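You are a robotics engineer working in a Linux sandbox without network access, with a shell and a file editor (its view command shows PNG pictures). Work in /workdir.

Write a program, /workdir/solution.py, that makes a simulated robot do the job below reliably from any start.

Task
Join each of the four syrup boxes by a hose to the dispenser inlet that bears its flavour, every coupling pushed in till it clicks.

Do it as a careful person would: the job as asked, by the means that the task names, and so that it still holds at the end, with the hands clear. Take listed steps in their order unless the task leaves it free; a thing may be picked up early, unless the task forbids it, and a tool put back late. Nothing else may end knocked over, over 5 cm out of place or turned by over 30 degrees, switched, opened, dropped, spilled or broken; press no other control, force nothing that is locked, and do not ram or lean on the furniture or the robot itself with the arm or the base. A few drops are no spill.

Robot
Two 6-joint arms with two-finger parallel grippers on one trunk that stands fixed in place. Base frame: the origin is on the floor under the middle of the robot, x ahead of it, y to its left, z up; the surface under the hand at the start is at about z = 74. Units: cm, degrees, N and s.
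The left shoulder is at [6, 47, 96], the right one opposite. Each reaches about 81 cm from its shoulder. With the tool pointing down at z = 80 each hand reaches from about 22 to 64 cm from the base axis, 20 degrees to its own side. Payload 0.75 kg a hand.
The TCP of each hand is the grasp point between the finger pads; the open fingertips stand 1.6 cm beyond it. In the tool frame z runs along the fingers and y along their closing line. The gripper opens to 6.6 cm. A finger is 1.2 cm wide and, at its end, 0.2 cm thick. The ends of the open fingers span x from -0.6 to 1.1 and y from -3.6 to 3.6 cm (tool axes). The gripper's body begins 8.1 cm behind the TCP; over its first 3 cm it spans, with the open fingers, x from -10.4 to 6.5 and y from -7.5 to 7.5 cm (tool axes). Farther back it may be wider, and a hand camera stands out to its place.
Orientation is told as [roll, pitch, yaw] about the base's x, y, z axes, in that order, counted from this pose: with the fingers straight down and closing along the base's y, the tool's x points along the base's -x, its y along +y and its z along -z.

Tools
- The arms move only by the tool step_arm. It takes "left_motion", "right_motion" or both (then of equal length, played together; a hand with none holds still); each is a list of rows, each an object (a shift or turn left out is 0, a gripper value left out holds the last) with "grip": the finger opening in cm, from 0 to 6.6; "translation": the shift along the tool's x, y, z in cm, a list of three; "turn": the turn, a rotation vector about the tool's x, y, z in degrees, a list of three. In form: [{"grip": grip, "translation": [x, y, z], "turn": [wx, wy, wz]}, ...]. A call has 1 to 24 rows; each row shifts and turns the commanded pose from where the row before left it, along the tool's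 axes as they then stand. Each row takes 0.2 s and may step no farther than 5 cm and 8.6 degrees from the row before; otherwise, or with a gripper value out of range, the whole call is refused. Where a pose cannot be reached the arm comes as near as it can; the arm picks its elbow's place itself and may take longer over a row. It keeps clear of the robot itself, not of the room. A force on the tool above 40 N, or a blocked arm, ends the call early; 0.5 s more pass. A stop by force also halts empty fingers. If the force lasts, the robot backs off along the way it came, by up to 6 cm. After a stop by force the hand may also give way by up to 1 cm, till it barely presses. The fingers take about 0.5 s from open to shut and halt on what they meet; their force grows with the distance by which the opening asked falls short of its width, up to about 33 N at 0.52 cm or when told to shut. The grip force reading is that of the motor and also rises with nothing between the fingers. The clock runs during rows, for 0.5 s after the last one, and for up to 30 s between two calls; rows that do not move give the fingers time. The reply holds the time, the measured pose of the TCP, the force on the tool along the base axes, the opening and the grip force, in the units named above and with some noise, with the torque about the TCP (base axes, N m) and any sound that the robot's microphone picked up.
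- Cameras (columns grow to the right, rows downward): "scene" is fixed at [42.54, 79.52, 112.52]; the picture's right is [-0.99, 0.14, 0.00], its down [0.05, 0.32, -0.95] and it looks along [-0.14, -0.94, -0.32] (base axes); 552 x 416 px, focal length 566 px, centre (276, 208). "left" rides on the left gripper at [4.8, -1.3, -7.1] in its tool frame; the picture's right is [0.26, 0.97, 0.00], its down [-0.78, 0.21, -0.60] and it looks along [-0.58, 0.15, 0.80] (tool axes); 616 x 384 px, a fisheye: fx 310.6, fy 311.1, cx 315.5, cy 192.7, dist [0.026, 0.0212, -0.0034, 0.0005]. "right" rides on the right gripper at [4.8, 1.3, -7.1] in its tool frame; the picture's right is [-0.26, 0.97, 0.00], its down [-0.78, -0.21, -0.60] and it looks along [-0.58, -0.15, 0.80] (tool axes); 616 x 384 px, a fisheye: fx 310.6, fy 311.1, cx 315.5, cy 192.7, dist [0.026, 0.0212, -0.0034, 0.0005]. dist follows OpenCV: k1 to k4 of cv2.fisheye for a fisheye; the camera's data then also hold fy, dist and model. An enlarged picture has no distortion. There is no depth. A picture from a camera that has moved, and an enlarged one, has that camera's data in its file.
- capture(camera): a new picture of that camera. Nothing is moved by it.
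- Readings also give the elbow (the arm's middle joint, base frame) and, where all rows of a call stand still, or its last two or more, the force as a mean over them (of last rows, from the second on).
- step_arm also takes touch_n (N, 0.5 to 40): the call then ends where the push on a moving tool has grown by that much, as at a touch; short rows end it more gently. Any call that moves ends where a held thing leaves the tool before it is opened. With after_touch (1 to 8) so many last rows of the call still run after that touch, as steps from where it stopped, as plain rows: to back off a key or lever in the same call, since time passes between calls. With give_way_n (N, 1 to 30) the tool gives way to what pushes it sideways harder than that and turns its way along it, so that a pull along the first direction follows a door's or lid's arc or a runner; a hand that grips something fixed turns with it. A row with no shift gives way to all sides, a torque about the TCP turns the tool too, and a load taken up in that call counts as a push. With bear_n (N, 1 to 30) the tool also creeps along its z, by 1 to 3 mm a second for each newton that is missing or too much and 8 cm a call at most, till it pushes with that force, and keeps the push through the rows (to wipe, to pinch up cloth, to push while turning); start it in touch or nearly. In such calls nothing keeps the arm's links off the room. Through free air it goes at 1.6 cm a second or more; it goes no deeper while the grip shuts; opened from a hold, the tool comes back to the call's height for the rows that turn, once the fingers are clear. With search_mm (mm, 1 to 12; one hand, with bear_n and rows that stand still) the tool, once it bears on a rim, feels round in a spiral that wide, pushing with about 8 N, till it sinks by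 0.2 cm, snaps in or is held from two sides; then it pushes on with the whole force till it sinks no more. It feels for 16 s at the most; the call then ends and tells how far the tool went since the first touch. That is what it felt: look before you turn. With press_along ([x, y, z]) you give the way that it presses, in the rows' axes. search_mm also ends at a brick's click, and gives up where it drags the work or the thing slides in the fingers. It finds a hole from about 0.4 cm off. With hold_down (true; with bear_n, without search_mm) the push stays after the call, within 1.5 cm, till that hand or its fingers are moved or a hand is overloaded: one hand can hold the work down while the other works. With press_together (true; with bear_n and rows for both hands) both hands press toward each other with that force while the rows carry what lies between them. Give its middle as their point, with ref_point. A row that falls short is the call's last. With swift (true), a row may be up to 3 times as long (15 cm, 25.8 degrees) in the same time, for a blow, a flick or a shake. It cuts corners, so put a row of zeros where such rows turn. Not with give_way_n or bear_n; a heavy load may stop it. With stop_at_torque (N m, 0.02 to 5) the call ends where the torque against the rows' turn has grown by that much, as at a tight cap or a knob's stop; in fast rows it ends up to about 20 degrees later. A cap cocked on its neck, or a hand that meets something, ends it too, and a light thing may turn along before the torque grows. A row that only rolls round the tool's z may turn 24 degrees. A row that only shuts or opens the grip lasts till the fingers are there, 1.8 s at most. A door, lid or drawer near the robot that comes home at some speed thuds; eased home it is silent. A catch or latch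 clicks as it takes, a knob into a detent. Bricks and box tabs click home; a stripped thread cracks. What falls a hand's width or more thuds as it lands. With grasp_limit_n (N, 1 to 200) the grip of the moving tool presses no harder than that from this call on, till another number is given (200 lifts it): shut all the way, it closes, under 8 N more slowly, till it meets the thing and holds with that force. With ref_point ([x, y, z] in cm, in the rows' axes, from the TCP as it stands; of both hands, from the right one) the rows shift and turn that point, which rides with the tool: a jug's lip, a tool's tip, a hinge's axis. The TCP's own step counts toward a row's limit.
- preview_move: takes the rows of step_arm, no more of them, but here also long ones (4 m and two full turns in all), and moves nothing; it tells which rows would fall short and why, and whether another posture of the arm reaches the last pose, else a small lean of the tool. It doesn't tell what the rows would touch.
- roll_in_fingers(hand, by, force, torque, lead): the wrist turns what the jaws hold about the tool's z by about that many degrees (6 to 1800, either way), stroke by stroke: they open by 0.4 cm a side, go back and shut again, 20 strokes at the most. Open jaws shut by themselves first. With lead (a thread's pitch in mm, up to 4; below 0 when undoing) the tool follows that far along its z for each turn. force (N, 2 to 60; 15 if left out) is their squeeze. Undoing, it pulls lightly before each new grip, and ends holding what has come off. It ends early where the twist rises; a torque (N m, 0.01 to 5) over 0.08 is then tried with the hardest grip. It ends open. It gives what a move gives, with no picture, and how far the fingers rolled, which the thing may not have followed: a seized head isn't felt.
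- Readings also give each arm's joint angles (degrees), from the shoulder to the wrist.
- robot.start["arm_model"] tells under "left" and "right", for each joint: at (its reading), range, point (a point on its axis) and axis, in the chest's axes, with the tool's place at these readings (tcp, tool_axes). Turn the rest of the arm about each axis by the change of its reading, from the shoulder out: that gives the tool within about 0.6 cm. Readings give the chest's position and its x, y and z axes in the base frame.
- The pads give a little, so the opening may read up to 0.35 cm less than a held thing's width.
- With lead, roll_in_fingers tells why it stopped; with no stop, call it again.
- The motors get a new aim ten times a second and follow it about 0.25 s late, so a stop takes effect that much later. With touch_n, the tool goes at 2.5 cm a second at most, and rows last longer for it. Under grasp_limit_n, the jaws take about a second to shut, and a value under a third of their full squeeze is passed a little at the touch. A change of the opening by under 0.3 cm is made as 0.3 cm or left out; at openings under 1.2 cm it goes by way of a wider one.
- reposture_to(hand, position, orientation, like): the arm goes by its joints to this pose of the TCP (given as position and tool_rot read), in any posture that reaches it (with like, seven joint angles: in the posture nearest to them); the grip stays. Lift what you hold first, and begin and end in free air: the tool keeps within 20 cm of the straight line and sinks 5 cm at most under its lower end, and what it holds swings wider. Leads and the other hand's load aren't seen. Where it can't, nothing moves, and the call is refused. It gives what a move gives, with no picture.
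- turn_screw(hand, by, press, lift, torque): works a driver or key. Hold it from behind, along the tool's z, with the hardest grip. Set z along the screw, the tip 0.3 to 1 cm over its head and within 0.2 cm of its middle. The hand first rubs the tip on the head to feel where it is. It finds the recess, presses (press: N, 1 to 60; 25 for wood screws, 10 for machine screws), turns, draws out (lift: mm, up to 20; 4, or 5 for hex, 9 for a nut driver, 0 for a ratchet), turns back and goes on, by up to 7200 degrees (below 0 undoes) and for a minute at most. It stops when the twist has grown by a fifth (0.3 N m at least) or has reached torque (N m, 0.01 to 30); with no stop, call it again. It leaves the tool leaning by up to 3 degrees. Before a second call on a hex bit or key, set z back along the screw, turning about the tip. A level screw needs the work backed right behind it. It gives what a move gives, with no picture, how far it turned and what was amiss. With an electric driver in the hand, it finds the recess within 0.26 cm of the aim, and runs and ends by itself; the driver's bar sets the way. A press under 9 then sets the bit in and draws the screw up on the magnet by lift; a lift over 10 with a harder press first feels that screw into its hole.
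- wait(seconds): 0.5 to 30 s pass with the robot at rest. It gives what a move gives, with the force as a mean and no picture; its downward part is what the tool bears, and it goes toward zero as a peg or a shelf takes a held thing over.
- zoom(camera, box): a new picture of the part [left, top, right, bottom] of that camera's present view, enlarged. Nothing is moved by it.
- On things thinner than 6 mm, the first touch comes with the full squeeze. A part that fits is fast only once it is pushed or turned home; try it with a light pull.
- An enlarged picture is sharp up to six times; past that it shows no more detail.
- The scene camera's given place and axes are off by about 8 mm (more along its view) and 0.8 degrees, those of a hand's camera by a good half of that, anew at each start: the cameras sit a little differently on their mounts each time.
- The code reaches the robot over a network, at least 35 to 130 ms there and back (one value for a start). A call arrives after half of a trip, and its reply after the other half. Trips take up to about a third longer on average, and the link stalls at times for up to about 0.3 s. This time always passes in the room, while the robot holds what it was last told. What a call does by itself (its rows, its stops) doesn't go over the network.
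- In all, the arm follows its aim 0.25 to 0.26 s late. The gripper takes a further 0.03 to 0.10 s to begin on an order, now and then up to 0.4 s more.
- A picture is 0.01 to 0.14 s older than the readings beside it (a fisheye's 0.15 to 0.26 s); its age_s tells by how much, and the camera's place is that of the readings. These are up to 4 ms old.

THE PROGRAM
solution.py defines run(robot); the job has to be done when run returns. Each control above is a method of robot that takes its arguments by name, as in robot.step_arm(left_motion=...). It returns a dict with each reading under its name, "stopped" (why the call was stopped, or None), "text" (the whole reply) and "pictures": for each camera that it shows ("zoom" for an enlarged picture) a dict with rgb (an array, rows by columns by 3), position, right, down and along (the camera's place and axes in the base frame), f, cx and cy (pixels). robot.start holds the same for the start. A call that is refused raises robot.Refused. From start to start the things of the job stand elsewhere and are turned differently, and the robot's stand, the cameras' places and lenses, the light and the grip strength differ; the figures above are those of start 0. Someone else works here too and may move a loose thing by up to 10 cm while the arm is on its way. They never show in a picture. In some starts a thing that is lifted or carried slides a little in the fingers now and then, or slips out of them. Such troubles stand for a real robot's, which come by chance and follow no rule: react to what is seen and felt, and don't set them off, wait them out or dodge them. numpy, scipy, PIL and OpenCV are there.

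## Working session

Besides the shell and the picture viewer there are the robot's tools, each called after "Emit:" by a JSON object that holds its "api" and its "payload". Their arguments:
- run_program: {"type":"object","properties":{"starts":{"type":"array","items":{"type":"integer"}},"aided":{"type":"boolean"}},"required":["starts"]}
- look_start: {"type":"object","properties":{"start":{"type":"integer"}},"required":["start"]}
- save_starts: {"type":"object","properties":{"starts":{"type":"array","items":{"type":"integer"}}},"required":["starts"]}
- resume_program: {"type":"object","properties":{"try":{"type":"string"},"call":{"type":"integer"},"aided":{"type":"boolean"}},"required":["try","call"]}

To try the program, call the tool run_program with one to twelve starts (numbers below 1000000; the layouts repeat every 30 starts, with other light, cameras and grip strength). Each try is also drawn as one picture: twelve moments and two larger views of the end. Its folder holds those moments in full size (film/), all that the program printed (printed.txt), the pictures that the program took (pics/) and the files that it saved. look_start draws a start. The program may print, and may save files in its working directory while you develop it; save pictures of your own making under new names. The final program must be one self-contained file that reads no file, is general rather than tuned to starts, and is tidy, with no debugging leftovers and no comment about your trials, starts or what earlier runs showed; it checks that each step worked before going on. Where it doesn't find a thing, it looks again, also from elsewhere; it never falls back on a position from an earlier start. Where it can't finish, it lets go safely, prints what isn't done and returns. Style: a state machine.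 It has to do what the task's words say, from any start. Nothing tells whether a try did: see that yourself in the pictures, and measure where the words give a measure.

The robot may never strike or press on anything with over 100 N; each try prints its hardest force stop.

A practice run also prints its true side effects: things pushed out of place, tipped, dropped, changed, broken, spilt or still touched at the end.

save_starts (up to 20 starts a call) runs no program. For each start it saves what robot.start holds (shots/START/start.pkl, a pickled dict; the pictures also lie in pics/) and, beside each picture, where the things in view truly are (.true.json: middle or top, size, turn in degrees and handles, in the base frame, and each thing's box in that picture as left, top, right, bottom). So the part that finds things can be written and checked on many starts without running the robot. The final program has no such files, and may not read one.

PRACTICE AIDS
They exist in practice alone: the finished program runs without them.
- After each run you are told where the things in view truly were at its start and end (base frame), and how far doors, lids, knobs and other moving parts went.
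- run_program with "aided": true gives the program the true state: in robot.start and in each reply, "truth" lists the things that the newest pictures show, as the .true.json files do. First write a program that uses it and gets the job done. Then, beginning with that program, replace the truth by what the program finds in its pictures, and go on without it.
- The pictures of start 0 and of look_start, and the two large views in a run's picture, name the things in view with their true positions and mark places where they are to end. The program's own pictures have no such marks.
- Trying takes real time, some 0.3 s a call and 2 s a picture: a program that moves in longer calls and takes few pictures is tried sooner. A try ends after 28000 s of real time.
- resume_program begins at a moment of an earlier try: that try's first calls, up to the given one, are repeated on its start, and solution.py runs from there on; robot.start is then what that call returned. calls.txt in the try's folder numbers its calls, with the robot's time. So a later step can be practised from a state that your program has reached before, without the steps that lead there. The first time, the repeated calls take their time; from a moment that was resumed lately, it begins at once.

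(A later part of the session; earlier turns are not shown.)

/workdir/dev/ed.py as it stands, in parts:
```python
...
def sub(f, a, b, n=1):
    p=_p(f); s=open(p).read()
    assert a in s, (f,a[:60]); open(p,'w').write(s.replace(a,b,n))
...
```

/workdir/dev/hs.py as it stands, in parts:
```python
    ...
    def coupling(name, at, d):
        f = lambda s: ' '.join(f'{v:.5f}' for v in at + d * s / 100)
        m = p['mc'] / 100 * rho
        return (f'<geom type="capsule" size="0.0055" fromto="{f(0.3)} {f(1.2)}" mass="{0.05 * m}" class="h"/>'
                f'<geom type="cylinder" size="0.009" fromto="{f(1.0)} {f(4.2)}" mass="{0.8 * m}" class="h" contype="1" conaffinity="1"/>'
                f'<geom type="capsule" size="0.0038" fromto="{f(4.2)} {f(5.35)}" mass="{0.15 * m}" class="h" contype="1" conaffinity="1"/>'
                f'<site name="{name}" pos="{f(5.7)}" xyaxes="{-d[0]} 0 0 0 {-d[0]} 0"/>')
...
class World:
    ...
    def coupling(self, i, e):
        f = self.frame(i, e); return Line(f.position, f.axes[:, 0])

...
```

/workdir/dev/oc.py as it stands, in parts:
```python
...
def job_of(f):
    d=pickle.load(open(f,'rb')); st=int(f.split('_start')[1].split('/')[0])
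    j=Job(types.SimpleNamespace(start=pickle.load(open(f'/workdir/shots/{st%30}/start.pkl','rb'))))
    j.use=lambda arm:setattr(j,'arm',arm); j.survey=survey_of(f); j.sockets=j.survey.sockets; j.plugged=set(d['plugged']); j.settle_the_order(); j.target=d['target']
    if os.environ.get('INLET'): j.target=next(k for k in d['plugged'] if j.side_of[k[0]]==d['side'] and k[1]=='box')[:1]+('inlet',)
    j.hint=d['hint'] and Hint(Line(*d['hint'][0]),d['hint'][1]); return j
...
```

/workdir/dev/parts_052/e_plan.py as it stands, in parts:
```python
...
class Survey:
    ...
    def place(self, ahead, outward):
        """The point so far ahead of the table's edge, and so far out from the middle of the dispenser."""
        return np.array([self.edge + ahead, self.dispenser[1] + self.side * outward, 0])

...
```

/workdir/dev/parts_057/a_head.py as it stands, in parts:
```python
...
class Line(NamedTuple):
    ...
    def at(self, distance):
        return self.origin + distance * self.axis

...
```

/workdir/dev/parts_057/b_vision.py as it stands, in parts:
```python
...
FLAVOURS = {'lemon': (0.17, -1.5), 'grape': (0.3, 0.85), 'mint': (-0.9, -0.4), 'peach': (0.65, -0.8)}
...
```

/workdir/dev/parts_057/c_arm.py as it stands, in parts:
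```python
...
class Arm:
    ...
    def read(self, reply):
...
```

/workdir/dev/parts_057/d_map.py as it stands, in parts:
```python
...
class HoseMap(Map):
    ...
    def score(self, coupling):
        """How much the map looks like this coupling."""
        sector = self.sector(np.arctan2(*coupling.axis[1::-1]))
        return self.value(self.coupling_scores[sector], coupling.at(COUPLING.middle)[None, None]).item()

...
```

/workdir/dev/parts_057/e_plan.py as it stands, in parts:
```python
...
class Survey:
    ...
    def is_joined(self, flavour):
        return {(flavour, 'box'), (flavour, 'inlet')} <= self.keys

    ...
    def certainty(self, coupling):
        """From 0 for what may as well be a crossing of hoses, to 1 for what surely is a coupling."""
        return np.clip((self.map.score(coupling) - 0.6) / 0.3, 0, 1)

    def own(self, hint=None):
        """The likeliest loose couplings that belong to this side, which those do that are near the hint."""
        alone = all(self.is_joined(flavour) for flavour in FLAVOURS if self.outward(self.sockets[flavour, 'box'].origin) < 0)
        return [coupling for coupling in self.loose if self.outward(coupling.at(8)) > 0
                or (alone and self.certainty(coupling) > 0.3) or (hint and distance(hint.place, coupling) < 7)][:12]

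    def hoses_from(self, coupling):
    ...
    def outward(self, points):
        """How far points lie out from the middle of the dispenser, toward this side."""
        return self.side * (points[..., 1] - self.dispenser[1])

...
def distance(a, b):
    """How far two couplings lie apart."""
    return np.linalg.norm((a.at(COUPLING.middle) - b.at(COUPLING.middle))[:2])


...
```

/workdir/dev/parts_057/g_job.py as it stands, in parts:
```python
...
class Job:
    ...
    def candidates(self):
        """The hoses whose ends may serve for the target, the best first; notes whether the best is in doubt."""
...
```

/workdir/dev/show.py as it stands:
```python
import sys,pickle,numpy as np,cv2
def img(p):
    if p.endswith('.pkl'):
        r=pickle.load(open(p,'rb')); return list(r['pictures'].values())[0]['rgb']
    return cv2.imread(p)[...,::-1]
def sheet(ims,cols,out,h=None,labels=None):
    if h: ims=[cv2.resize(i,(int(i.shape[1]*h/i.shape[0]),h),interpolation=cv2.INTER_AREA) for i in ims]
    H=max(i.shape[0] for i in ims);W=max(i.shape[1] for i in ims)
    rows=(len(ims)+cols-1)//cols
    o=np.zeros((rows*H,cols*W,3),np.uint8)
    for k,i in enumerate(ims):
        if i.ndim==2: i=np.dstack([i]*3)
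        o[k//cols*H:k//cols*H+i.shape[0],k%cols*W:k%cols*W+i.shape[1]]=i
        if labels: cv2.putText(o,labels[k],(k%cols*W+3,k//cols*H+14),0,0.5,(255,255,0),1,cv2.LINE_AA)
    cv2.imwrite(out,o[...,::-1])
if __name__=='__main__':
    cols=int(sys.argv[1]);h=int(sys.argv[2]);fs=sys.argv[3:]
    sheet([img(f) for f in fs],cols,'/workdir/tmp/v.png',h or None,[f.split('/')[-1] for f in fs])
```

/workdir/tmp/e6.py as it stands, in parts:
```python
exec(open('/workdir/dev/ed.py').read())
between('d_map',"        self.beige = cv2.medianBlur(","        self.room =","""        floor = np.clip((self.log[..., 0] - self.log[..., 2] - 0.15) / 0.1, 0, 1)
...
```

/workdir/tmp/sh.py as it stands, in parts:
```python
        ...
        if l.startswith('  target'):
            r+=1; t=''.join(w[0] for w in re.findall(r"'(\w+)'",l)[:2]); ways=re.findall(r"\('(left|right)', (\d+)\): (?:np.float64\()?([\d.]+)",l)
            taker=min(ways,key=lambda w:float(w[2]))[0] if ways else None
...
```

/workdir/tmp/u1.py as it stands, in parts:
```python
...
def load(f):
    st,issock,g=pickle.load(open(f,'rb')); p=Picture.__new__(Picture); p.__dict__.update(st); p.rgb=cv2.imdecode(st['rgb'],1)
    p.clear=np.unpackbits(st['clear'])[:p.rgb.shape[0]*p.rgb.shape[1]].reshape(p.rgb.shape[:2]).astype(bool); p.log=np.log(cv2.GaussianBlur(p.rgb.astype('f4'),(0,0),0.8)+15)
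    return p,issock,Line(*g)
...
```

```bash
cd /workdir; cat dev/parts/g_job*
```

```text
# ------------------------------------------------------------------ the job

class Plan(NamedTuple):
    """Which arm takes the end of which hose how, and the state that follows."""
    cost: float
    hose: Hose
    arm: Arm
    grasp: Grasp
    then: Callable


class Job:
    """A state machine: each state is a method that returns the next one.

    find_the_sockets -> settle_the_order -> look -> choose -> go_to_coupling -> pick, and from there
        [lean_back ->] carry -> insert -> press [-> regrip -> press]    plugs the coupling in,
        put_down                                                        lays it where it is better taken, or
        draw_free                                                       tugs a hose clear of the others;
    then release -> look, until all is plugged or the rounds are used up -> finish.

    A hose goes to its box first and is then traced from there to its other end, which goes to the inlet.
    """
    # Each look at the table begins a round. A socket that has had so many turns in a row waits for the others.
    MOST_ROUNDS, MOST_TURNS = 60, 9
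    # The weight of a hint about a coupling that the hand itself has laid down.
    SURE = 20

    def __init__(self, robot):
        self.robot = robot
        self.arms = {arm.side: arm for arm in (Arm(robot, 'left'), Arm(robot, 'right'))}
        self.corrections = {side: np.eye(3) for side in self.arms}
        self.sockets, self.side_of, self.plugged = {}, {}, set()
        self.order, self.detour, self.hastened = [], [], set()
        self.rounds = self.attempt = 0
        self.arm = self.taker = self.ways = self.leeway = self.survey = self.plugging = None
        self.coupling = self.grasp = self.held = self.socket = self.roll = self.after_pick = self.tug = None
        self.start_on(None)

    def start_on(self, target):
        """Turns to another socket, and forgets what went wrong with the last."""
        self.failed_grasps, self.phantoms, self.covered, self.failed_ways = [], [], [], []
        self.turns = self.shifts = self.drags = self.doubts = self.regrips = 0
        self.target, self.doubtful, self.hint = target, False, None

    def run(self):
        state = self.find_the_sockets
        while state is not None:
            note(f'[{max(a.reply["time"] for a in self.arms.values()):.0f}]', state.__name__)
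            try:
                state = state()
            except (Setback, self.robot.Refused) as trouble:
                note('SETBACK', state.__name__, trouble)
                self.attempt += 1
                state = self.recover(state, trouble)

    def recover(self, failed, trouble):
        """The state that follows on a setback."""
        if failed in (self.go_to_coupling, self.pick):
            self.failed_grasps.append((self.coupling, self.grasp))
        if isinstance(trouble, Covered):
            self.covered.append(self.coupling)
        if isinstance(trouble, OutOfReach):
            self.failed_ways += [(self.arm, tilt) for tilt in TILTS] * 4
        if failed in (self.lean_back, self.carry, self.insert, self.press, self.regrip):
            self.failed_ways.append((self.arm, self.grasp.tilt))
            if self.plugging and self.plugging.inside:
                return self.regrip if self.regrips < 3 else self.release
            if 0.3 < self.arm.opening < 2.1:
                return self.put_down
        if failed == self.release:
            return self.look if self.order else self.find_the_sockets
        return None if failed == self.finish else self.release

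    def use(self, arm):
        """Makes this the working arm, with the other out of its way."""
        if arm is not self.arm:
            other = self.arms[-arm.side]
            other.travel(Pose(np.array([30, 42 * other.side, 104]), hand_axes(X, 0)))
            self.arm = arm

    def survey_side(self, side):
        self.use(self.arms[side])
        pictures = look_over(self.arm, middle_of_inlets(self.sockets)[1], self.attempt)
        keep('survey', pictures, self, side)
        self.survey = Survey(side, pictures, self.corrections[side], self.sockets, self.plugged)
        self.sockets = self.survey.sockets

    def amend(self, surveyed, found):
        """Lets what the hand has found from nearby correct this survey and the later ones of its side."""
        self.survey.amend(surveyed, found)
        self.corrections[self.survey.side], self.sockets = self.survey.correction, self.survey.sockets

    @property
    def anchor(self):
        """The socket that holds the other end of the hose for the target, or None."""
        return next((key for key in self.plugged if key[0] == self.target[0]), None)

    @property
    def others(self):
        """For a second hose with a free end on this side: the socket that holds its other end, or None if it is loose."""
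        flavours = [name for name in FLAVOURS if self.side_of[name] == self.side_of[self.target[0]] and name != self.target[0]]
        return [(name, 'box') if (name, 'box') in self.plugged else None
                for name in flavours if (name, 'inlet') not in self.plugged]

    def hose_in_the_way(self, hose):
        """The loose hose that is to wait aside before this one is taken, and the hose to part it from; None for either."""
        survey = self.survey
        if not self.anchor and survey.is_slipping(hose):
            return None, None
        if self.others != [None]:
            return (None if self.anchor or self.others else hose), None
        if not self.anchor:
            return next(((front, rear) for _, rear, front in survey.loose_pairs()), (None, None))
        spare = min(survey.second_hoses(hose), key=lambda way: way.cost, default=None)
        return (spare, hose) if spare and spare.cost < UNTRACED else (None, None)

    def make_detour(self, tangled):
        """Settles what goes before the usual order; returns whether this target has to wait for that.

        A hose that is tangled with a plugged one gets swept to the table's edge. It is seen to at once, as is
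        done before the inlet, and if it does not come free it goes to its own box, so that it cannot fall.
        """
        flavour, side = self.target[0], self.survey.side
        if not self.anchor:
            self.detour = [(flavour, 'box'), (flavour, 'inlet')] * tangled
            return False
        waits, self.detour = bool(self.detour), []
        if tangled and side not in self.hastened:
            note('HASTEN')
            self.hastened.add(side)
            self.detour = [(name, 'box') for name in FLAVOURS if self.side_of[name] == side]
        return waits or bool(self.detour)

    def best_fetch(self, hoses):
        """How to bring the end of the likeliest hose that allows it into the open; None if none does."""
        survey, anchor = self.survey, self.survey.plugged.get(self.anchor)
        for hose in [hose for hose in hoses[:3] if hose.cost < hoses[0].cost + 8 or not self.anchor]:
            if anchor and hose.hangs(survey.edge) and len(hose.path) < 0.7 * HOSE_LENGTH:
                fetch = cheapest(hauls(hose, self.arms[survey.side], survey, anchor, self.failed_grasps))
            else:
                places = self.places_for(hose.end)
                fetch = cheapest(fetch for arm in self.arms.values()
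                                 for fetch in fetches(hose, arm, survey, places, anchor, self.failed_grasps))
            if fetch is not None:
                return fetch
        return None

    def places_for(self, coupling):
        spare = min(2 * self.shifts + 3, 8)
        return resting_places(self.survey, self.taker, spare, coupling, self.survey.plugged.get(self.anchor))

    def find_ways(self):
        """Notes what it costs each arm, for each tilt of its hand, to plug into the target with the most leeway to be had."""
        for self.leeway in (1, 0, -1):
            found = {(arm, tilt): self.best_roll(arm, self.sockets[self.target], nominal_hold(tilt), self.leeway)
                     for arm in self.arms.values() for tilt in TILTS}
            self.ways = {way: best[0] + 2 * self.failed_ways.count(way) for way, best in found.items() if best is not None}
            if self.ways:
                self.taker = min(self.ways, key=self.ways.get)[0]
                return
        raise Setback('no hand reaches the socket')

    def best_roll(self, arm, socket, held, spare):
        return plugging_roll(arm, self.survey, self.target, socket, held, max(spare, -1))

    def candidates(self):
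        """The hoses whose ends may serve for the target, the best first; notes whether the best is in doubt."""
        survey, anchor, others = self.survey, self.anchor, self.others
        hoses = survey.far_ends(anchor, self.hint, others) if anchor else survey.first_ends(others == [None])
        # No box may get the free end of its neighbour's hose.
        foreign = survey.far_ends(others[0], None, [None]) if any(others) and not anchor else []
        ranked = []
        for hose in hoses:
            risk = sum(max(0, foreign[0].cost + 10 - way.cost) for way in foreign if same_coupling(way.end, hose.end))
            misses = sum(distance(hose.end, place) < 3 for place in self.phantoms)
            if risk < 7:
                ranked.append(hose.dearer(4 * risk + 8 * misses * (1 - survey.certainty(hose.end))))
        if not ranked:
            raise Setback('no coupling is to be seen')
        best, *rest = sorted(ranked, key=lambda hose: hose.cost)
        note('  ends', *[f'{hose.cost:.1f}@{hose.end.at(3)[:2]}' for hose in [best] + rest[:3]], 'foreign' * bool(foreign), *[f'{way.cost:.1f}:{way.end.at(3)[:2]}' for way in foreign[:3]])
        keep('ends', self, [best] + rest)
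        rivalled = any(hose.cost < best.cost + 4 and (distance(hose.end, best.end) > 7 or survey.certainty(hose.end) > 0)
                       for hose in rest)
        known = self.hint and self.hint.weight == self.SURE and distance(self.hint.place, best.end) < 4.5
        near_foreign = any(distance(way.end, best.end) < 3.5 and way.cost < foreign[0].cost + 6 for way in foreign)
        self.doubtful = self.doubts < 3 and bool(anchor and others and rivalled and not known or near_foreign)
        return [best] + rest

    def best_plan(self, hoses):
        """The best way to take the end of one of these hoses, or None. An end that is in doubt is only laid in the open."""
        survey, options, plans = self.survey, [], []
        for arm in self.arms.values():
            options.append((8 if arm is self.taker else 10, arm, SHIFTING_GRASPS, self.put_down))
        for (arm, tilt), cost in [] if self.doubtful else self.ways.items():
            cost -= min(self.ways.values())
            options.append((cost, arm, [grasp for grasp in PLUGGING_GRASPS if grasp.tilt == tilt], self.carry))
            options.append((cost + 6, arm, PIVOTING_GRASPS, self.lean_back))
        # Any loose hose will do for a box. An end that is not seen at all gives way to one that is nearly as likely.
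        margin = np.inf if not self.anchor else 4 if hoses[0].hangs(survey.edge) else 0
        for hose in [hose for hose in hoses if hose.cost <= hoses[0].cost + margin]:
            misses = sum(distance(hose.end, place) < 3 or survey.certainty(hose.end) < 0.4 for place in self.covered)
            for cost, arm, grasps, then in options:
                found = best_grasp(arm, survey, hose.end, grasps, self.failed_grasps)
                if found is not None:
                    plans.append(Plan(hose.cost + cost + found[0] + 20 * misses, hose, arm, found[1], then))
        return cheapest(plans)

    def settle_on(self, arm, coupling, grasp, after_pick):
        self.coupling, self.grasp, self.after_pick = coupling, grasp, after_pick
        note('  plan', 0.0, arm.name, self.coupling, self.grasp, self.after_pick.__name__, 'doubtful' * int(self.doubtful))
        keep('plan', self, arm)
        self.use(arm)
        return self.go_to_coupling

    # ---- states

    def find_the_sockets(self):
        self.rounds += 1
        if self.rounds > 4:
            return self.finish
        found = {}
        for side, arm in self.arms.items():
            self.use(arm)
            found[side] = find_sockets(socket_map(look_over(arm, 0, self.attempt)))
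        both = [key for key in found[1] if key in found[-1] and key[1] == 'inlet']
        offset = np.median([found[1][key].origin - found[-1][key].origin for key in both], 0)
        middle = middle_of_inlets({**found[1], **found[-1]})[1]
        for key in itertools.product(FLAVOURS, ('box', 'inlet')):
            lines = [(side, sockets[key].shifted(-side * offset / 2)) for side, sockets in found.items() if key in sockets]
            if not lines:
                raise Setback(f'the {key[0]} {key[1]} is not to be seen')
            side, self.sockets[key] = max(lines, key=lambda item: item[0] * (item[1].origin[1] - middle))
        return self.settle_the_order

    def settle_the_order(self):
        middle = middle_of_inlets(self.sockets)[1]
        aside = {flavour: self.sockets[flavour, 'box'].origin[1] - middle for flavour in FLAVOURS}
        self.side_of = {flavour: int(np.sign(aside[flavour])) for flavour in FLAVOURS}
        # The inner boxes come first, and of each pair the one whose hose has to change hands, while there is room for that.
        by_distance = sorted(FLAVOURS, key=lambda flavour: abs(aside[flavour]))
        flavours = sorted(by_distance, key=lambda flavour: (flavour in by_distance[2:], aside[flavour] * (middle + 2) > 0))
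        self.order = [(flavour, kind) for kind in ('box', 'inlet') for flavour in flavours[:2]]
        self.order += itertools.product(flavours[2:], ('box', 'inlet'))
        return self.look

    def look(self):
        self.rounds += 1
        if self.turns >= self.MOST_TURNS:
            self.order.sort(key=lambda key: key[0] == self.target[0])
            self.detour, self.turns = [], 0
        target = next((key for key in self.detour + self.order if key not in self.plugged), None)
        if target is None or self.rounds > self.MOST_ROUNDS:
            return self.finish
        if target != self.target:
            self.start_on(target)
        self.turns += 1
        self.survey_side(self.side_of[self.target[0]])
        if self.survey.empty_sockets():
            note('EMPTY', self.survey.empty_sockets())
            self.plugged -= self.survey.empty_sockets()
            self.start_on(None)
            return self.look
        return self.choose

    def choose(self):
        """Settles which hand takes which coupling how, or which hose has to be tugged aside first."""
        survey, hoses = self.survey, self.candidates()
        self.find_ways()
        note('  target', self.target, {(a.name, t): round(float(c), 1) for (a, t), c in self.ways.items()}, self.leeway)
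        plan = self.best_plan(hoses)
        spare, other = self.hose_in_the_way(plan.hose if plan else hoses[0])
        tangled = bool(other) and survey.are_tangled(spare, other)
        lifted = tangled and bool(self.anchor)
        if spare and (lifted or not survey.is_parked(spare)) and self.drags < 3:
            self.tug = best_parking(spare, other, lifted, self.arms[survey.side], survey, self.failed_grasps)
            if self.tug is not None:
                self.drags += 1
                return self.settle_on(self.tug.arm, self.tug.stretch, self.tug.grasp, self.draw_free)
        if self.others == [None] and self.make_detour(tangled):
            return self.look
        self.doubts += self.doubtful
        if self.doubtful and self.doubts == 1:
            raise Setback('it is not clear which coupling ends the hose')
        if plan is None or plan.cost > hoses[0].cost + 20:
            self.tug = self.best_fetch(hoses)
            if self.tug is not None and (plan is None or self.tug.cost + 14 < plan.cost):
                return self.settle_on(self.tug.arm, self.tug.stretch, self.tug.grasp, self.draw_free)
        if plan is None:
            raise Setback('no coupling can be grasped')
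        return self.settle_on(plan.arm, plan.hose.end, plan.grasp, plan.then)

    def go_to_coupling(self):
        found = approach(self.arm, self.survey, self.coupling, self.grasp)
        if not self.grasp.on_hose:
            self.amend(self.coupling.at(COUPLING.middle), found.at(COUPLING.middle))
        self.coupling = found
        return self.pick

    def pick(self):
        self.held = take(self.arm, self.coupling, self.grasp)
        if not self.grasp.on_hose:
            lift(self.arm, self.held, self.grasp)
        return self.after_pick

    def draw_free(self):
        """Tugs at the hose. The next look tells what that has done; a further tug will take hold elsewhere."""
        self.failed_grasps.append((self.coupling, self.grasp))
        self.phantoms, self.covered, self.hint = self.phantoms + self.covered, [], self.tug.hint or self.hint
        pull(self.arm, self.tug)
        return self.release

    def lean_back(self):
        """Gives the hand the tilt that plugging calls for, without letting go of the coupling."""
        self.taker, tilt = min((way for way in self.ways if way[0] is self.arm), key=self.ways.get)
        leaning = self.grasp._replace(tilt=tilt)
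        place, pose = best_laying(self.arm, self.survey, leaning, self.places_for(self.coupling))
        pivot(self.arm, pose)
        self.grasp, self.held = leaning, place.to_tool(pose)
        lift(self.arm, self.held, self.grasp)
        return self.carry

    def carry(self):
        """Brings the coupling to above the socket, and finds the socket and the roll of the hand for it."""
        arm, (flavour, kind), guess = self.arm, self.target, self.sockets[self.target]
        way = self.best_roll(arm, guess, nominal_hold(self.grasp.tilt), self.leeway - 1)
        if way is None:
            raise OutOfReach('the socket is out of reach')
        arm.renew_aim()
        self.held, self.socket = find_socket(arm, self.held, flavour, guess, way[1])
        check_grip(arm, self.grasp)
        note('  guess', self.socket.origin - guess.origin)
        if kind == 'inlet':
            self.amend(guess.origin, self.socket.origin)
        else:
            self.sockets[self.target] = Line(np.r_[self.socket.origin[:2], SOCKET_HEIGHT], unit(self.socket.axis * LEVEL))
        way = self.best_roll(arm, self.socket, self.held, self.leeway - 1)
        note('  roll', way, 'place', -self.held.origin @ self.held.axis, 'tilt', tilt_of(self.held))
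        tilt = tilt_of(self.held)
        if -self.held.origin @ self.held.axis < 2.45 or tilt > 45 or way is None and abs(tilt - self.grasp.tilt) > 5:
            raise Setback('the coupling cannot be plugged in as it lies in the fingers')
        if way is None:
            raise OutOfReach('the socket is out of reach')
        self.roll = way[1]
        if kind == 'box' and self.others != [None]:
            # The hose's other end hangs under the hand; it is set down aside, where it will stay clear of the plug.
            aside = plugging_pose(self.held, self.socket, 5.5, self.roll).shifted(UP - 5 * self.survey.side * Y)
            if arm.reaches(aside) and self.survey.obstacles.hand_clearance(aside, 2) > 1:
                arm.travel(aside, step=3)
        return self.insert

    def insert(self):
        self.plugging = Plugging(self.arm, self.held, self.socket, self.target[0], self.roll)
        self.plugging.rehearse()
        return self.press

    def press(self):
        for _ in range(3):
            if not self.plugging.inside:
                self.plugging.line_up()
            if self.plugging.press_home():
                self.plugged.add(self.target)
                note('PLUGGED', self.target)
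                return self.release
        raise Setback('the coupling does not click')

    def regrip(self):
        self.regrips += 1
        self.plugging.take_again()
        return self.press

    def put_down(self):
        arm, survey = self.arm, self.survey
        if arm.pose.position[2] < CARRY_HEIGHT - 3:
            back = arm.aim.shifted(3 * self.held.to_base(arm.aim).axis)
            arm.follow([back, back.raised_to(CARRY_HEIGHT)], step=2)
        place, pose = best_laying(arm, survey, self.grasp, self.places_for(self.coupling))
        self.hint, self.shifts = Hint(place, 0 if self.doubtful else self.SURE), self.shifts + 1
        lay_down(arm, pose)
        return self.release

    def release(self):
        self.plugging = None
        let_go(self.arm)
        return self.look if self.order else self.find_the_sockets

    def finish(self):
        for side in self.arms:
            self.use(self.arms[side])
        keep('final', self)
        for flavour, kind in itertools.product(FLAVOURS, ('box', 'inlet')):
            if (flavour, kind) not in self.plugged:
                print(f'Not done: no coupling has clicked into the {flavour} {kind}.')


def run(robot):
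    Job(robot).run()
```

```bash
cd /workdir; cat dev/rg.py; cat dev/oc.py; cat dev/ed.py; nproc
```

```text
"""rg.py NAME [runs-glob]: is the best far end right, on all saved surveys with truth?"""
exec(open('/workdir/dev/oc.py').read().split("def one")[0])
note=lambda *a:None
def one(f):
    d=pickle.load(open(f,'rb'))
    if not d.get('truth') or not d['target'] or d['target'][1]!='inlet' or (d['target'][0],'box') not in d['plugged']: return
    try:
        j=job_of(f)
        if j.side_of[j.target[0]]!=d['side']: return
        a=j.survey.plugged[j.anchor].at(2.85); H=[h for h in d['truth'] if len(h)==2 and any(np.linalg.norm(c-a)<5 and c[2]>77.9 for c in h)]
        if not H: return
        t=max(H[0],key=lambda c:np.linalg.norm(c-a)+50*(c[2]<77.9))
        if t[2]>77.9: return
        hoses=j.candidates()
    except Setback: return
    ok=[h.hangs(j.survey.edge) or h.end.at(3)[0]<j.survey.edge+2 if t[2]<73.5 else np.linalg.norm((h.end.at(2.85)-t)[:2])<5 for h in hoses]
    g=min([h.cost for h,o in zip(hoses,ok) if o]+[99]); b=min([h.cost for h,o in zip(hoses,ok) if not o]+[99])
    return f.split('/')[-2].replace('_start','s')+':'+str(int(f[-7:-4])),round(float(b-g),1)
if __name__=='__main__':
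    fs=sorted(f for g in (sys.argv[2:] or ['05[2-9]','06']) for f in glob.glob(f'/workdir/runs/{g}*/s*.pkl'))
    with Pool(2) as P: R=dict(r for r in P.map(one,fs,4) if r)
    pickle.dump(R,open(f'/workdir/tmp/rg_{sys.argv[1]}.pkl','wb')); v=np.array(list(R.values()))
    print(len(R),'wrong',(v<0).sum(),'<4',(v<4).sum(),'<8',(v<8).sum(),' '.join(f'{k}={m}' for k,m in R.items() if m<2))
"""oc.py RUN:N ... : runs choose offline on saved surveys and draws the plans"""
exec(open('/workdir/dev/off.py').read())
from multiprocessing import Pool
def job_of(f):
    d=pickle.load(open(f,'rb')); st=int(f.split('_start')[1].split('/')[0])
    j=Job(types.SimpleNamespace(start=pickle.load(open(f'/workdir/shots/{st%30}/start.pkl','rb'))))
    j.use=lambda arm:setattr(j,'arm',arm); j.survey=survey_of(f); j.sockets=j.survey.sockets; j.plugged=set(d['plugged']); j.settle_the_order(); j.target=d['target']
    if os.environ.get('INLET'): j.target=next(k for k in d['plugged'] if j.side_of[k[0]]==d['side'] and k[1]=='box')[:1]+('inlet',)
    j.hint=d['hint'] and Hint(Line(*d['hint'][0]),d['hint'][1]); return j
def one(a):
    global note
    run,n=a.split(':'); out=[a]; note=lambda *x:out.append(' '.join(fmt(y) for y in x)[:170]) if x[0].strip() in SHOW else None
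    j=job_of(f"/workdir/runs/{run.replace('s','_start')}/s{int(n):03d}.pkl"); j.doubts=1; t=time.process_time()
    try: j.choose()
    except Setback as e: out.append(str(e))
    im=draw_survey(j.survey,_kept.get('ends',()),j.coupling,f"{a} {j.arm and j.arm.name} {j.after_pick and j.after_pick.__name__}")
    if j.grasp and j.grasp.on_hose:
        px=topdown(j.survey.map,k=1.5)[1]; u=j.tug; cv2.polylines(im,[px([u.stretch.at(3.1)]+[p.position for p in u.way])],False,(0,255,255),2); out.append(f'tug {u.cost:.1f} top {max(p.position[2] for p in u.way)-74:.0f}')
    print(*out,f'{time.process_time()-t:.0f}s',flush=True); return im[60:]
SHOW=os.environ.get('SHOW','pair ends').split()
if __name__=='__main__':
    with Pool(2) as P: T=P.map(one,sys.argv[1:])
    T=[cv2.resize(t,(470,260),interpolation=cv2.INTER_AREA) for t in T]; n=min(4,len(T)); T+=[0*T[0]]*(-len(T)%n)
    cv2.imwrite('/workdir/tmp/v.png',np.vstack([np.hstack(T[i:i+n]) for i in range(0,len(T),n)])[...,::-1])
def _p(f):
    f += '' if f.endswith('.py') else '.py'
    return f if f.startswith('/') else '/workdir/dev/'+('parts/' if f[1]=='_' else '')+f
def sub(f, a, b, n=1):
    p=_p(f); s=open(p).read()
    assert a in s, (f,a[:60]); open(p,'w').write(s.replace(a,b,n))
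def between(f,a,b,new):
    p=_p(f); s=open(p).read(); i=s.index(a); j=s.index(b,i) if b else len(s); open(p,'w').write(s[:i]+new+s[j:])
2
```

```bash
cd /workdir; export OMP_NUM_THREADS=1 OPENBLAS_NUM_THREADS=1; python3 - <<'E'
import pickle
R=pickle.load(open('tmp/rg_a.pkl','rb'))
print(' '.join(f'{k}={m}' for k,m in R.items() if m<4))
E
python3 dev/oc.py 057s75:82 057s75:87 057s72:95 057s72:104
```

```text
052s10:128=2.6 052s10:129=1.1 052s10:134=-0.1 052s10:140=1.7 052s13:106=3.4 052s16:77=3.9 052s19:221=-1.1 053s13:180=-13.9 053s23:56=2.4 053s3:101=-2.0 053s3:205=-3.6 053s3:215=-1.7 053s3:220=-0.4 053s3:245=-1.1 053s3:276=2.1 053s4:104=3.5 053s4:105=2.0 053s4:110=-0.3 053s4:115=1.3 053s9:85=-0.1 053s9:156=2.7 053s9:157=-7.0 053s9:167=-1.7 053s9:172=3.1 055s92:51=1.7 056s70:57=-1.9 056s74:123=-83.0 056s82:197=2.1 057s66:144=-1.2 057s72:95=-75.6 057s72:96=-74.2 057s72:97=-71.8 057s72:98=-19.0 057s72:103=-73.7 057s72:104=-3.9 057s75:82=-4.9 057s75:87=-20.6 057s75:92=-77.0 057s75:96=-89.3 057s75:101=-89.6 057s75:106=0.5 057s75:107=-73.9 057s75:112=-89.7 057s75:211=1.1 057s75:214=2.9 057s75:217=2.0 057s75:222=-0.9 057s75:229=-72.4
057s75:87   ends 18.1@[ -2.05 -18.36] 23.2@[43.64  7.96] 36.7@[ 60.66 -15.26] 38.7@[39.6   3.87]    pair True [] tug 36.6 top 19 3s
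057s75:82   ends 10.1@[48.15 14.28] 10.3@[52.39 17.12] 15.0@[37.77  7.01] 17.7@[ -0.55 -16.69]    pair True [] tug 17.0 top 9 6s
057s72:95   ends 23.4@[-0.78  8.92] 35.7@[ 42.12 -17.35] 40.5@[26.75 35.9 ] 42.2@[32.95  9.13]    pair True [] no coupling can be grasped 4s
057s72:104   ends 25.3@[-1.   11.62] 29.3@[52.92 -8.86] 37.4@[ 41.77 -15.36] 43.4@[31.95 10.96]    pair True [] 3s
```

View /workdir/tmp/v.png

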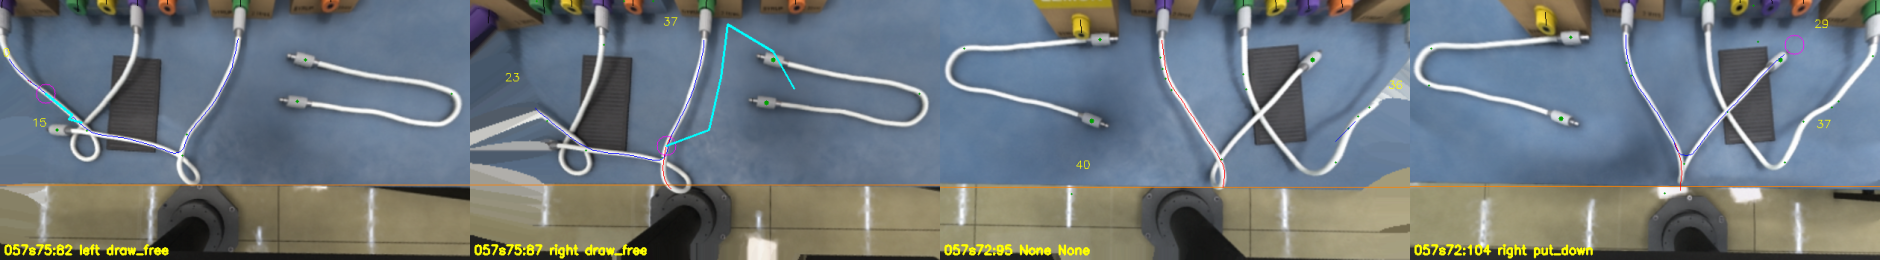

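```bash
cd /workdir; export OMP_NUM_THREADS=1 OPENBLAS_NUM_THREADS=1; python3 - <<'E'
exec(open('/workdir/dev/ed.py').read())
sub('e_plan','''        """The likeliest loose couplings that belong to this side, which those do that are near the hint."""
        alone = all(self.is_joined(flavour) for flavour in FLAVOURS if self.outward(self.sockets[flavour, 'box'].origin) < 0)
        return [coupling for coupling in self.loose if self.outward(coupling.at(8)) > 0
                or (alone and self.certainty(coupling) > 0.3) or (hint and distance(hint.place, coupling) < 7)][:12]
''','''        """The likeliest loose couplings that belong to this side: they lie on it, their hoses lead to it, or are hinted at."""
        alone = all(self.is_joined(flavour) for flavour in FLAVOURS if self.outward(self.sockets[flavour, 'box'].origin) < 0)
        return [coupling for coupling in self.loose
                if self.outward(coupling.at(8)) > 0 or (hint and distance(hint.place, coupling) < 7)
                or (self.certainty(coupling) > 0.3 and (alone or self.outward(coupling.at(20)) > 0))][:12]
''')
E
cat dev/build.sh; cat dev/off.py | head -40
cat > tmp/q.py <<'E'
exec(open('/workdir/dev/oc.py').read().split("def one")[0])
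note=lambda *a:None
for a in sys.argv[1:]:
    run,n=a.split(':'); f=f"/workdir/runs/{run.replace('s','_start')}/s{int(n):03d}.pkl"
    j=job_of(f); s=j.survey; d=pickle.load(open(f,'rb'))
    print(a,j.target,'hint',j.hint and (j.hint.place.at(2.85)[:2].round(1),j.hint.weight),'disp',s.dispenser[1].round(1))
    an=s.plugged[j.anchor].at(2.85); H=[h for h in d['truth'] if len(h)==2 and any(np.linalg.norm(c-an)<5 and c[2]>77.9 for c in h)]
    print('  truth',[np.round(c,1) for c in H[0]] if H else None)
    print('  loose',[(tuple(c.at(2.85)[:2].round(0)),round(s.map.score(c),2),round(s.outward(c.at(20)),0)) for c in s.loose[:7]])
    print('  traced',[(tuple(h.end.at(2.85)[:2].round(0)),round(h.cost,1),len(h.path)) for h in s.hoses_from(s.plugged[j.anchor])])
    print('  ends',[(tuple(h.end.at(2.85)[:2].round(0)),round(h.cost,1),len(h.path)) for h in j.candidates()[:5]])
E
python3 tmp/q.py 057s75:82 057s75:87 057s75:92 057s72:95 057s72:96 057s72:98 057s72:104 056s74:123 053s13:180 | sed 's/np.float64//g; s/np.float32//g'
```

```text
#!/bin/bash
# build.sh [extra files...] -> solution.py
cd /workdir; cat dev/parts/*.py "$@" > solution.py
import glob,json,os,sys,pickle,types,time
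exec(''.join(open(f).read() for f in sorted(glob.glob('/workdir/dev/parts/*.py'))))
_d=open('/workdir/dev/dbg.py').read()
exec(_d.split('_locate, _refine')[0]); exec('def truth_marks'+_d.split('def truth_marks')[1].split('_truths = []')[0])
note=lambda *a: print(*[fmt(x) for x in a])
def keep(what,*a):
    if what=='ends': _kept['ends']=a[1]
sys.path.insert(0,'/workdir/dev')
from show import sheet
def load(f):
    d=json.load(open(f.replace('.png','.json'))); d['rgb']=cv2.imread(f)[...,::-1].copy(); return Picture(d)
def views_of(f, h):
    out=[]
    for v in pickle.load(open(f,'rb'))[h]:
        p=Picture(v['data']); pose=Pose(*v['pose']); p.eye-=pose.axes@v['error']; p.leave_out(Fingers(v['opening']),pose); out.append(p)
    return out
def survey_of(f):
    d=pickle.load(open(f,'rb')); P=[]
    for st in d['pictures']:
        p=Picture.__new__(Picture); p.__dict__.update(st); p.rgb=cv2.imdecode(st['rgb'],1); p.clear=np.unpackbits(st['clear'])[:p.rgb[...,0].size].reshape(p.rgb.shape[:2]).astype(bool)
        p.log=np.log(cv2.GaussianBlur(p.rgb.astype('f4'), (0, 0), 0.8) + 15); P.append(p)
    known={k:Line(*v) for k,v in d['known'].items()} or find_sockets(socket_map(P))
    s=Survey(d['side'],P,d.get('correction',np.eye(3)),known,[k for k in d['plugged'] if k in known]); s.d=d; return s
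def arms_of(start):
    r=types.SimpleNamespace(start=pickle.load(open(f'/workdir/shots/{start%30}/start.pkl','rb')))
    return {1:Arm(r,'left'),-1:Arm(r,'right')}
def picture_of(st):
    p=Picture.__new__(Picture); p.__dict__.update(st); p.rgb=cv2.imdecode(st['rgb'],1); p.clear=np.unpackbits(st['clear'])[:p.rgb[...,0].size].reshape(p.rgb.shape[:2]).astype(bool)
    p.log=np.log(cv2.GaussianBlur(p.rgb.astype('f4'), (0, 0), 0.8) + 15); return p
057s75:82 ('mint', 'inlet') hint (array([38.3,  8. ]), 20) disp -7.0
  truth [array([ 54.3, -24.1,  78.2]), array([37.4,  7.9, 75.1])]
  loose [(((43.0), (-36.0)), 0.84, (46.0)), (((38.0), (7.0)), 0.83, (3.0)), (((50.0), (-37.0)), 0.82, (47.0)), (((33.0), (-15.0)), 0.5, (19.0)), (((44.0), (-64.0)), 0.48, (41.0)), (((38.0), (2.0)), 0.47, (8.0)), (((37.0), (-16.0)), 0.43, (5.0))]
  traced [(((53.0), (17.0)), (10.3), 60), (((48.0), (14.0)), (10.4), 55), (((-1.0), (-17.0)), (17.7), 30), (((52.0), (19.0)), (21.8), 60), (((52.0), (20.0)), (32.1), 62)]
  ends [(((38.0), (7.0)), (15.0), 6), (((48.0), (14.0)), (19.2), 55), (((53.0), (17.0)), (19.4), 60), (((-1.0), (-17.0)), (26.8), 30), (((52.0), (19.0)), (30.9), 60)]
057s75:87 ('mint', 'inlet') hint (array([40.8, 10.2]), 3) disp -6.5
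  truth [array([ 54.3, -24.1,  78.2]), array([35. ,  4.8, 75.1])]
  loose [(((43.0), (-35.0)), 0.87, (46.0)), (((50.0), (-36.0)), 0.86, (46.0)), (((34.0), (-3.0)), 0.62, (-15.0)), (((61.0), (-15.0)), 0.61, (2.0)), (((33.0), (-17.0)), 0.48, (13.0)), (((44.0), (-63.0)), 0.45, (41.0)), (((53.0), (-6.0)), 0.44, (-4.0))]
  traced [(((-2.0), (-18.0)), (18.5), 29), (((44.0), (8.0)), (25.8), 49)]
  ends [(((-2.0), (-18.0)), (18.1), 29), (((44.0), (8.0)), (23.2), 49), (((61.0), (-15.0)), (36.7), 6), (((40.0), (4.0)), (38.7), 6), (((33.0), (-17.0)), (38.8), 6)]
057s75:92 ('mint', 'inlet') hint (array([40.8, 10.2]), 3) disp -7.1
  truth [array([ 54.3, -24.1,  78.2]), array([34.9,  4.8, 75.1])]
  loose [(((35.0), (4.0)), 0.84, (6.0)), (((43.0), (-36.0)), 0.83, (46.0)), (((51.0), (-38.0)), 0.81, (47.0)), (((26.0), (-22.0)), 0.63, (6.0)), (((31.0), (-19.0)), 0.63, (21.0)), (((60.0), (0.0)), 0.47, (-7.0)), (((37.0), (-19.0)), 0.44, (12.0))]
  traced [(((-1.0), (-23.0)), (18.5), 32)]
  ends [(((-1.0), (-23.0)), (31.7), 32), (((35.0), (4.0)), (37.3), 6), (((26.0), (-22.0)), (49.1), 6), (((31.0), (-19.0)), (49.5), 6), (((37.0), (-19.0)), (53.1), 6)]
057s72:95 ('grape', 'inlet') hint (array([ 47. , -14.8]), 20) disp -0.6
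  truth [array([54.6, 20.3, 78.2]), array([50. , -5.7, 75.1])]
  loose [(((51.0), (-7.0)), 0.9, (5.0)), (((40.0), (32.0)), 0.86, (49.0)), (((54.0), (31.0)), 0.78, (48.0)), (((27.0), (36.0)), 0.63, (39.0)), (((33.0), (9.0)), 0.58, (7.0)), (((32.0), (-11.0)), 0.48, (-17.0)), (((52.0), (55.0)), 0.44, (39.0))]
  traced [(((-1.0), (9.0)), (19.1), 30)]
  ends [(((51.0), (-7.0)), (34.7), 6), (((-1.0), (9.0)), (35.3), 30), (((42.0), (-17.0)), (47.6), 6), (((27.0), (36.0)), (52.4), 6), (((33.0), (9.0)), (54.1), 6)]
057s72:96 ('grape', 'inlet') hint (array([ 47. , -14.8]), 20) disp -0.1
  truth [array([54.6, 20.3, 78.2]), array([50. , -5.7, 75.1])]
  loose [(((51.0), (-6.0)), 0.91, (7.0)), (((40.0), (33.0)), 0.85, (49.0)), (((54.0), (31.0)), 0.83, (48.0)), (((32.0), (11.0)), 0.62, (13.0)), (((32.0), (-8.0)), 0.48, (-14.0)), (((41.0), (3.0)), 0.48, (1.0)), (((39.0), (-11.0)), 0.47, (-4.0))]
  traced [(((-1.0), (12.0)), (19.0), 31), (((53.0), (-10.0)), (24.4), 52)]
  ends [(((-1.0), (12.0)), (36.8), 31), (((51.0), (-6.0)), (36.9), 6), (((53.0), (-10.0)), (38.5), 52), (((43.0), (-17.0)), (45.9), 6), (((42.0), (-15.0)), (47.5), 6)]
057s72:98 ('grape', 'inlet') hint (array([ 47. , -14.8]), 20) disp -0.3
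  truth [array([54.6, 20.3, 78.2]), array([50. , -5.7, 75.1])]
  loose [(((50.0), (-7.0)), 0.9, (6.0)), (((40.0), (33.0)), 0.85, (49.0)), (((54.0), (31.0)), 0.83, (48.0)), (((51.0), (-24.0)), 0.63, (-13.0)), (((33.0), (10.0)), 0.55, (-1.0)), (((60.0), (10.0)), 0.52, (6.0)), (((41.0), (3.0)), 0.49, (5.0))]
  traced [(((-1.0), (11.0)), (20.6), 30), (((53.0), (-10.0)), (25.7), 50)]
  ends [(((50.0), (-7.0)), (35.6), 6), (((-1.0), (11.0)), (37.1), 30), (((53.0), (-10.0)), (38.0), 50), (((33.0), (10.0)), (54.9), 6), (((60.0), (10.0)), (55.3), 6)]
057s72:104 ('grape', 'inlet') hint (array([ 47. , -14.8]), 20) disp -0.1
  truth [array([54.6, 20.3, 78.2]), array([50. , -5.7, 75.1])]
  loose [(((50.0), (-6.0)), 0.92, (7.0)), (((40.0), (33.0)), 0.87, (49.0)), (((54.0), (31.0)), 0.83, (48.0)), (((32.0), (11.0)), 0.62, (13.0)), (((27.0), (15.0)), 0.62, (-2.0)), (((54.0), (-2.0)), 0.5, (14.0)), (((32.0), (-7.0)), 0.5, (-15.0))]
  traced [(((-1.0), (12.0)), (18.4), 31), (((53.0), (-9.0)), (25.3), 51)]
  ends [(((-1.0), (12.0)), (37.3), 31), (((50.0), (-6.0)), (38.0), 6), (((53.0), (-9.0)), (41.3), 51), (((42.0), (-15.0)), (49.4), 6), (((32.0), (11.0)), (55.4), 6)]
056s74:123 ('peach', 'inlet') hint None disp 0.2
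  truth [array([ 23.1, -48.5,  74.9]), array([ 47.7, -33.8,  78.2])]
  loose [(((27.0), (10.0)), 0.62, (-19.0)), (((45.0), (24.0)), 0.61, (-13.0)), (((49.0), (-5.0)), 0.6, (-12.0)), (((54.0), (7.0)), 0.51, (-23.0)), (((30.0), (-33.0)), 0.47, (16.0)), (((33.0), (4.0)), 0.47, (-1.0)), (((55.0), (-9.0)), 0.45, (-7.0))]
  traced [(((-9.0), (-26.0)), (16.0), 27), (((50.0), (-35.0)), (22.8), 57), (((45.0), (-35.0)), (28.3), 53)]
  ends [(((-9.0), (-26.0)), (16.0), 27), (((50.0), (-35.0)), (22.8), 57), (((45.0), (-35.0)), (28.3), 53), (((30.0), (-33.0)), (39.5), 6), (((55.0), (-9.0)), (39.7), 6)]
053s13:180 ('peach', 'inlet') hint None disp -11.2
  truth [array([35.5, -5.9, 75.3]), array([ 41.6, -42.6,  78.2])]
  loose [(((18.0), (7.0)), 0.66, (-1.0)), (((33.0), (-17.0)), 0.55, (-10.0)), (((26.0), (-7.0)), 0.53, (-11.0)), (((30.0), (1.0)), 0.5, (-8.0)), (((37.0), (-11.0)), 0.49, (-11.0)), (((49.0), (-17.0)), 0.48, (-1.0)), (((36.0), (9.0)), 0.47, (-5.0))]
  traced [(((17.0), (-65.0)), (15.1), 56), (((-13.0), (-32.0)), (15.7), 27), (((37.0), (-11.0)), (20.1), 55), (((34.0), (-15.0)), (22.9), 50), (((33.0), (-17.0)), (23.3), 49), (((37.0), (-5.0)), (29.0), 61)]
  ends [(((17.0), (-65.0)), (15.1), 56), (((-13.0), (-32.0)), (15.7), 27), (((37.0), (-11.0)), (20.1), 55), (((34.0), (-15.0)), (22.9), 50), (((33.0), (-17.0)), (23.3), 49)]
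```

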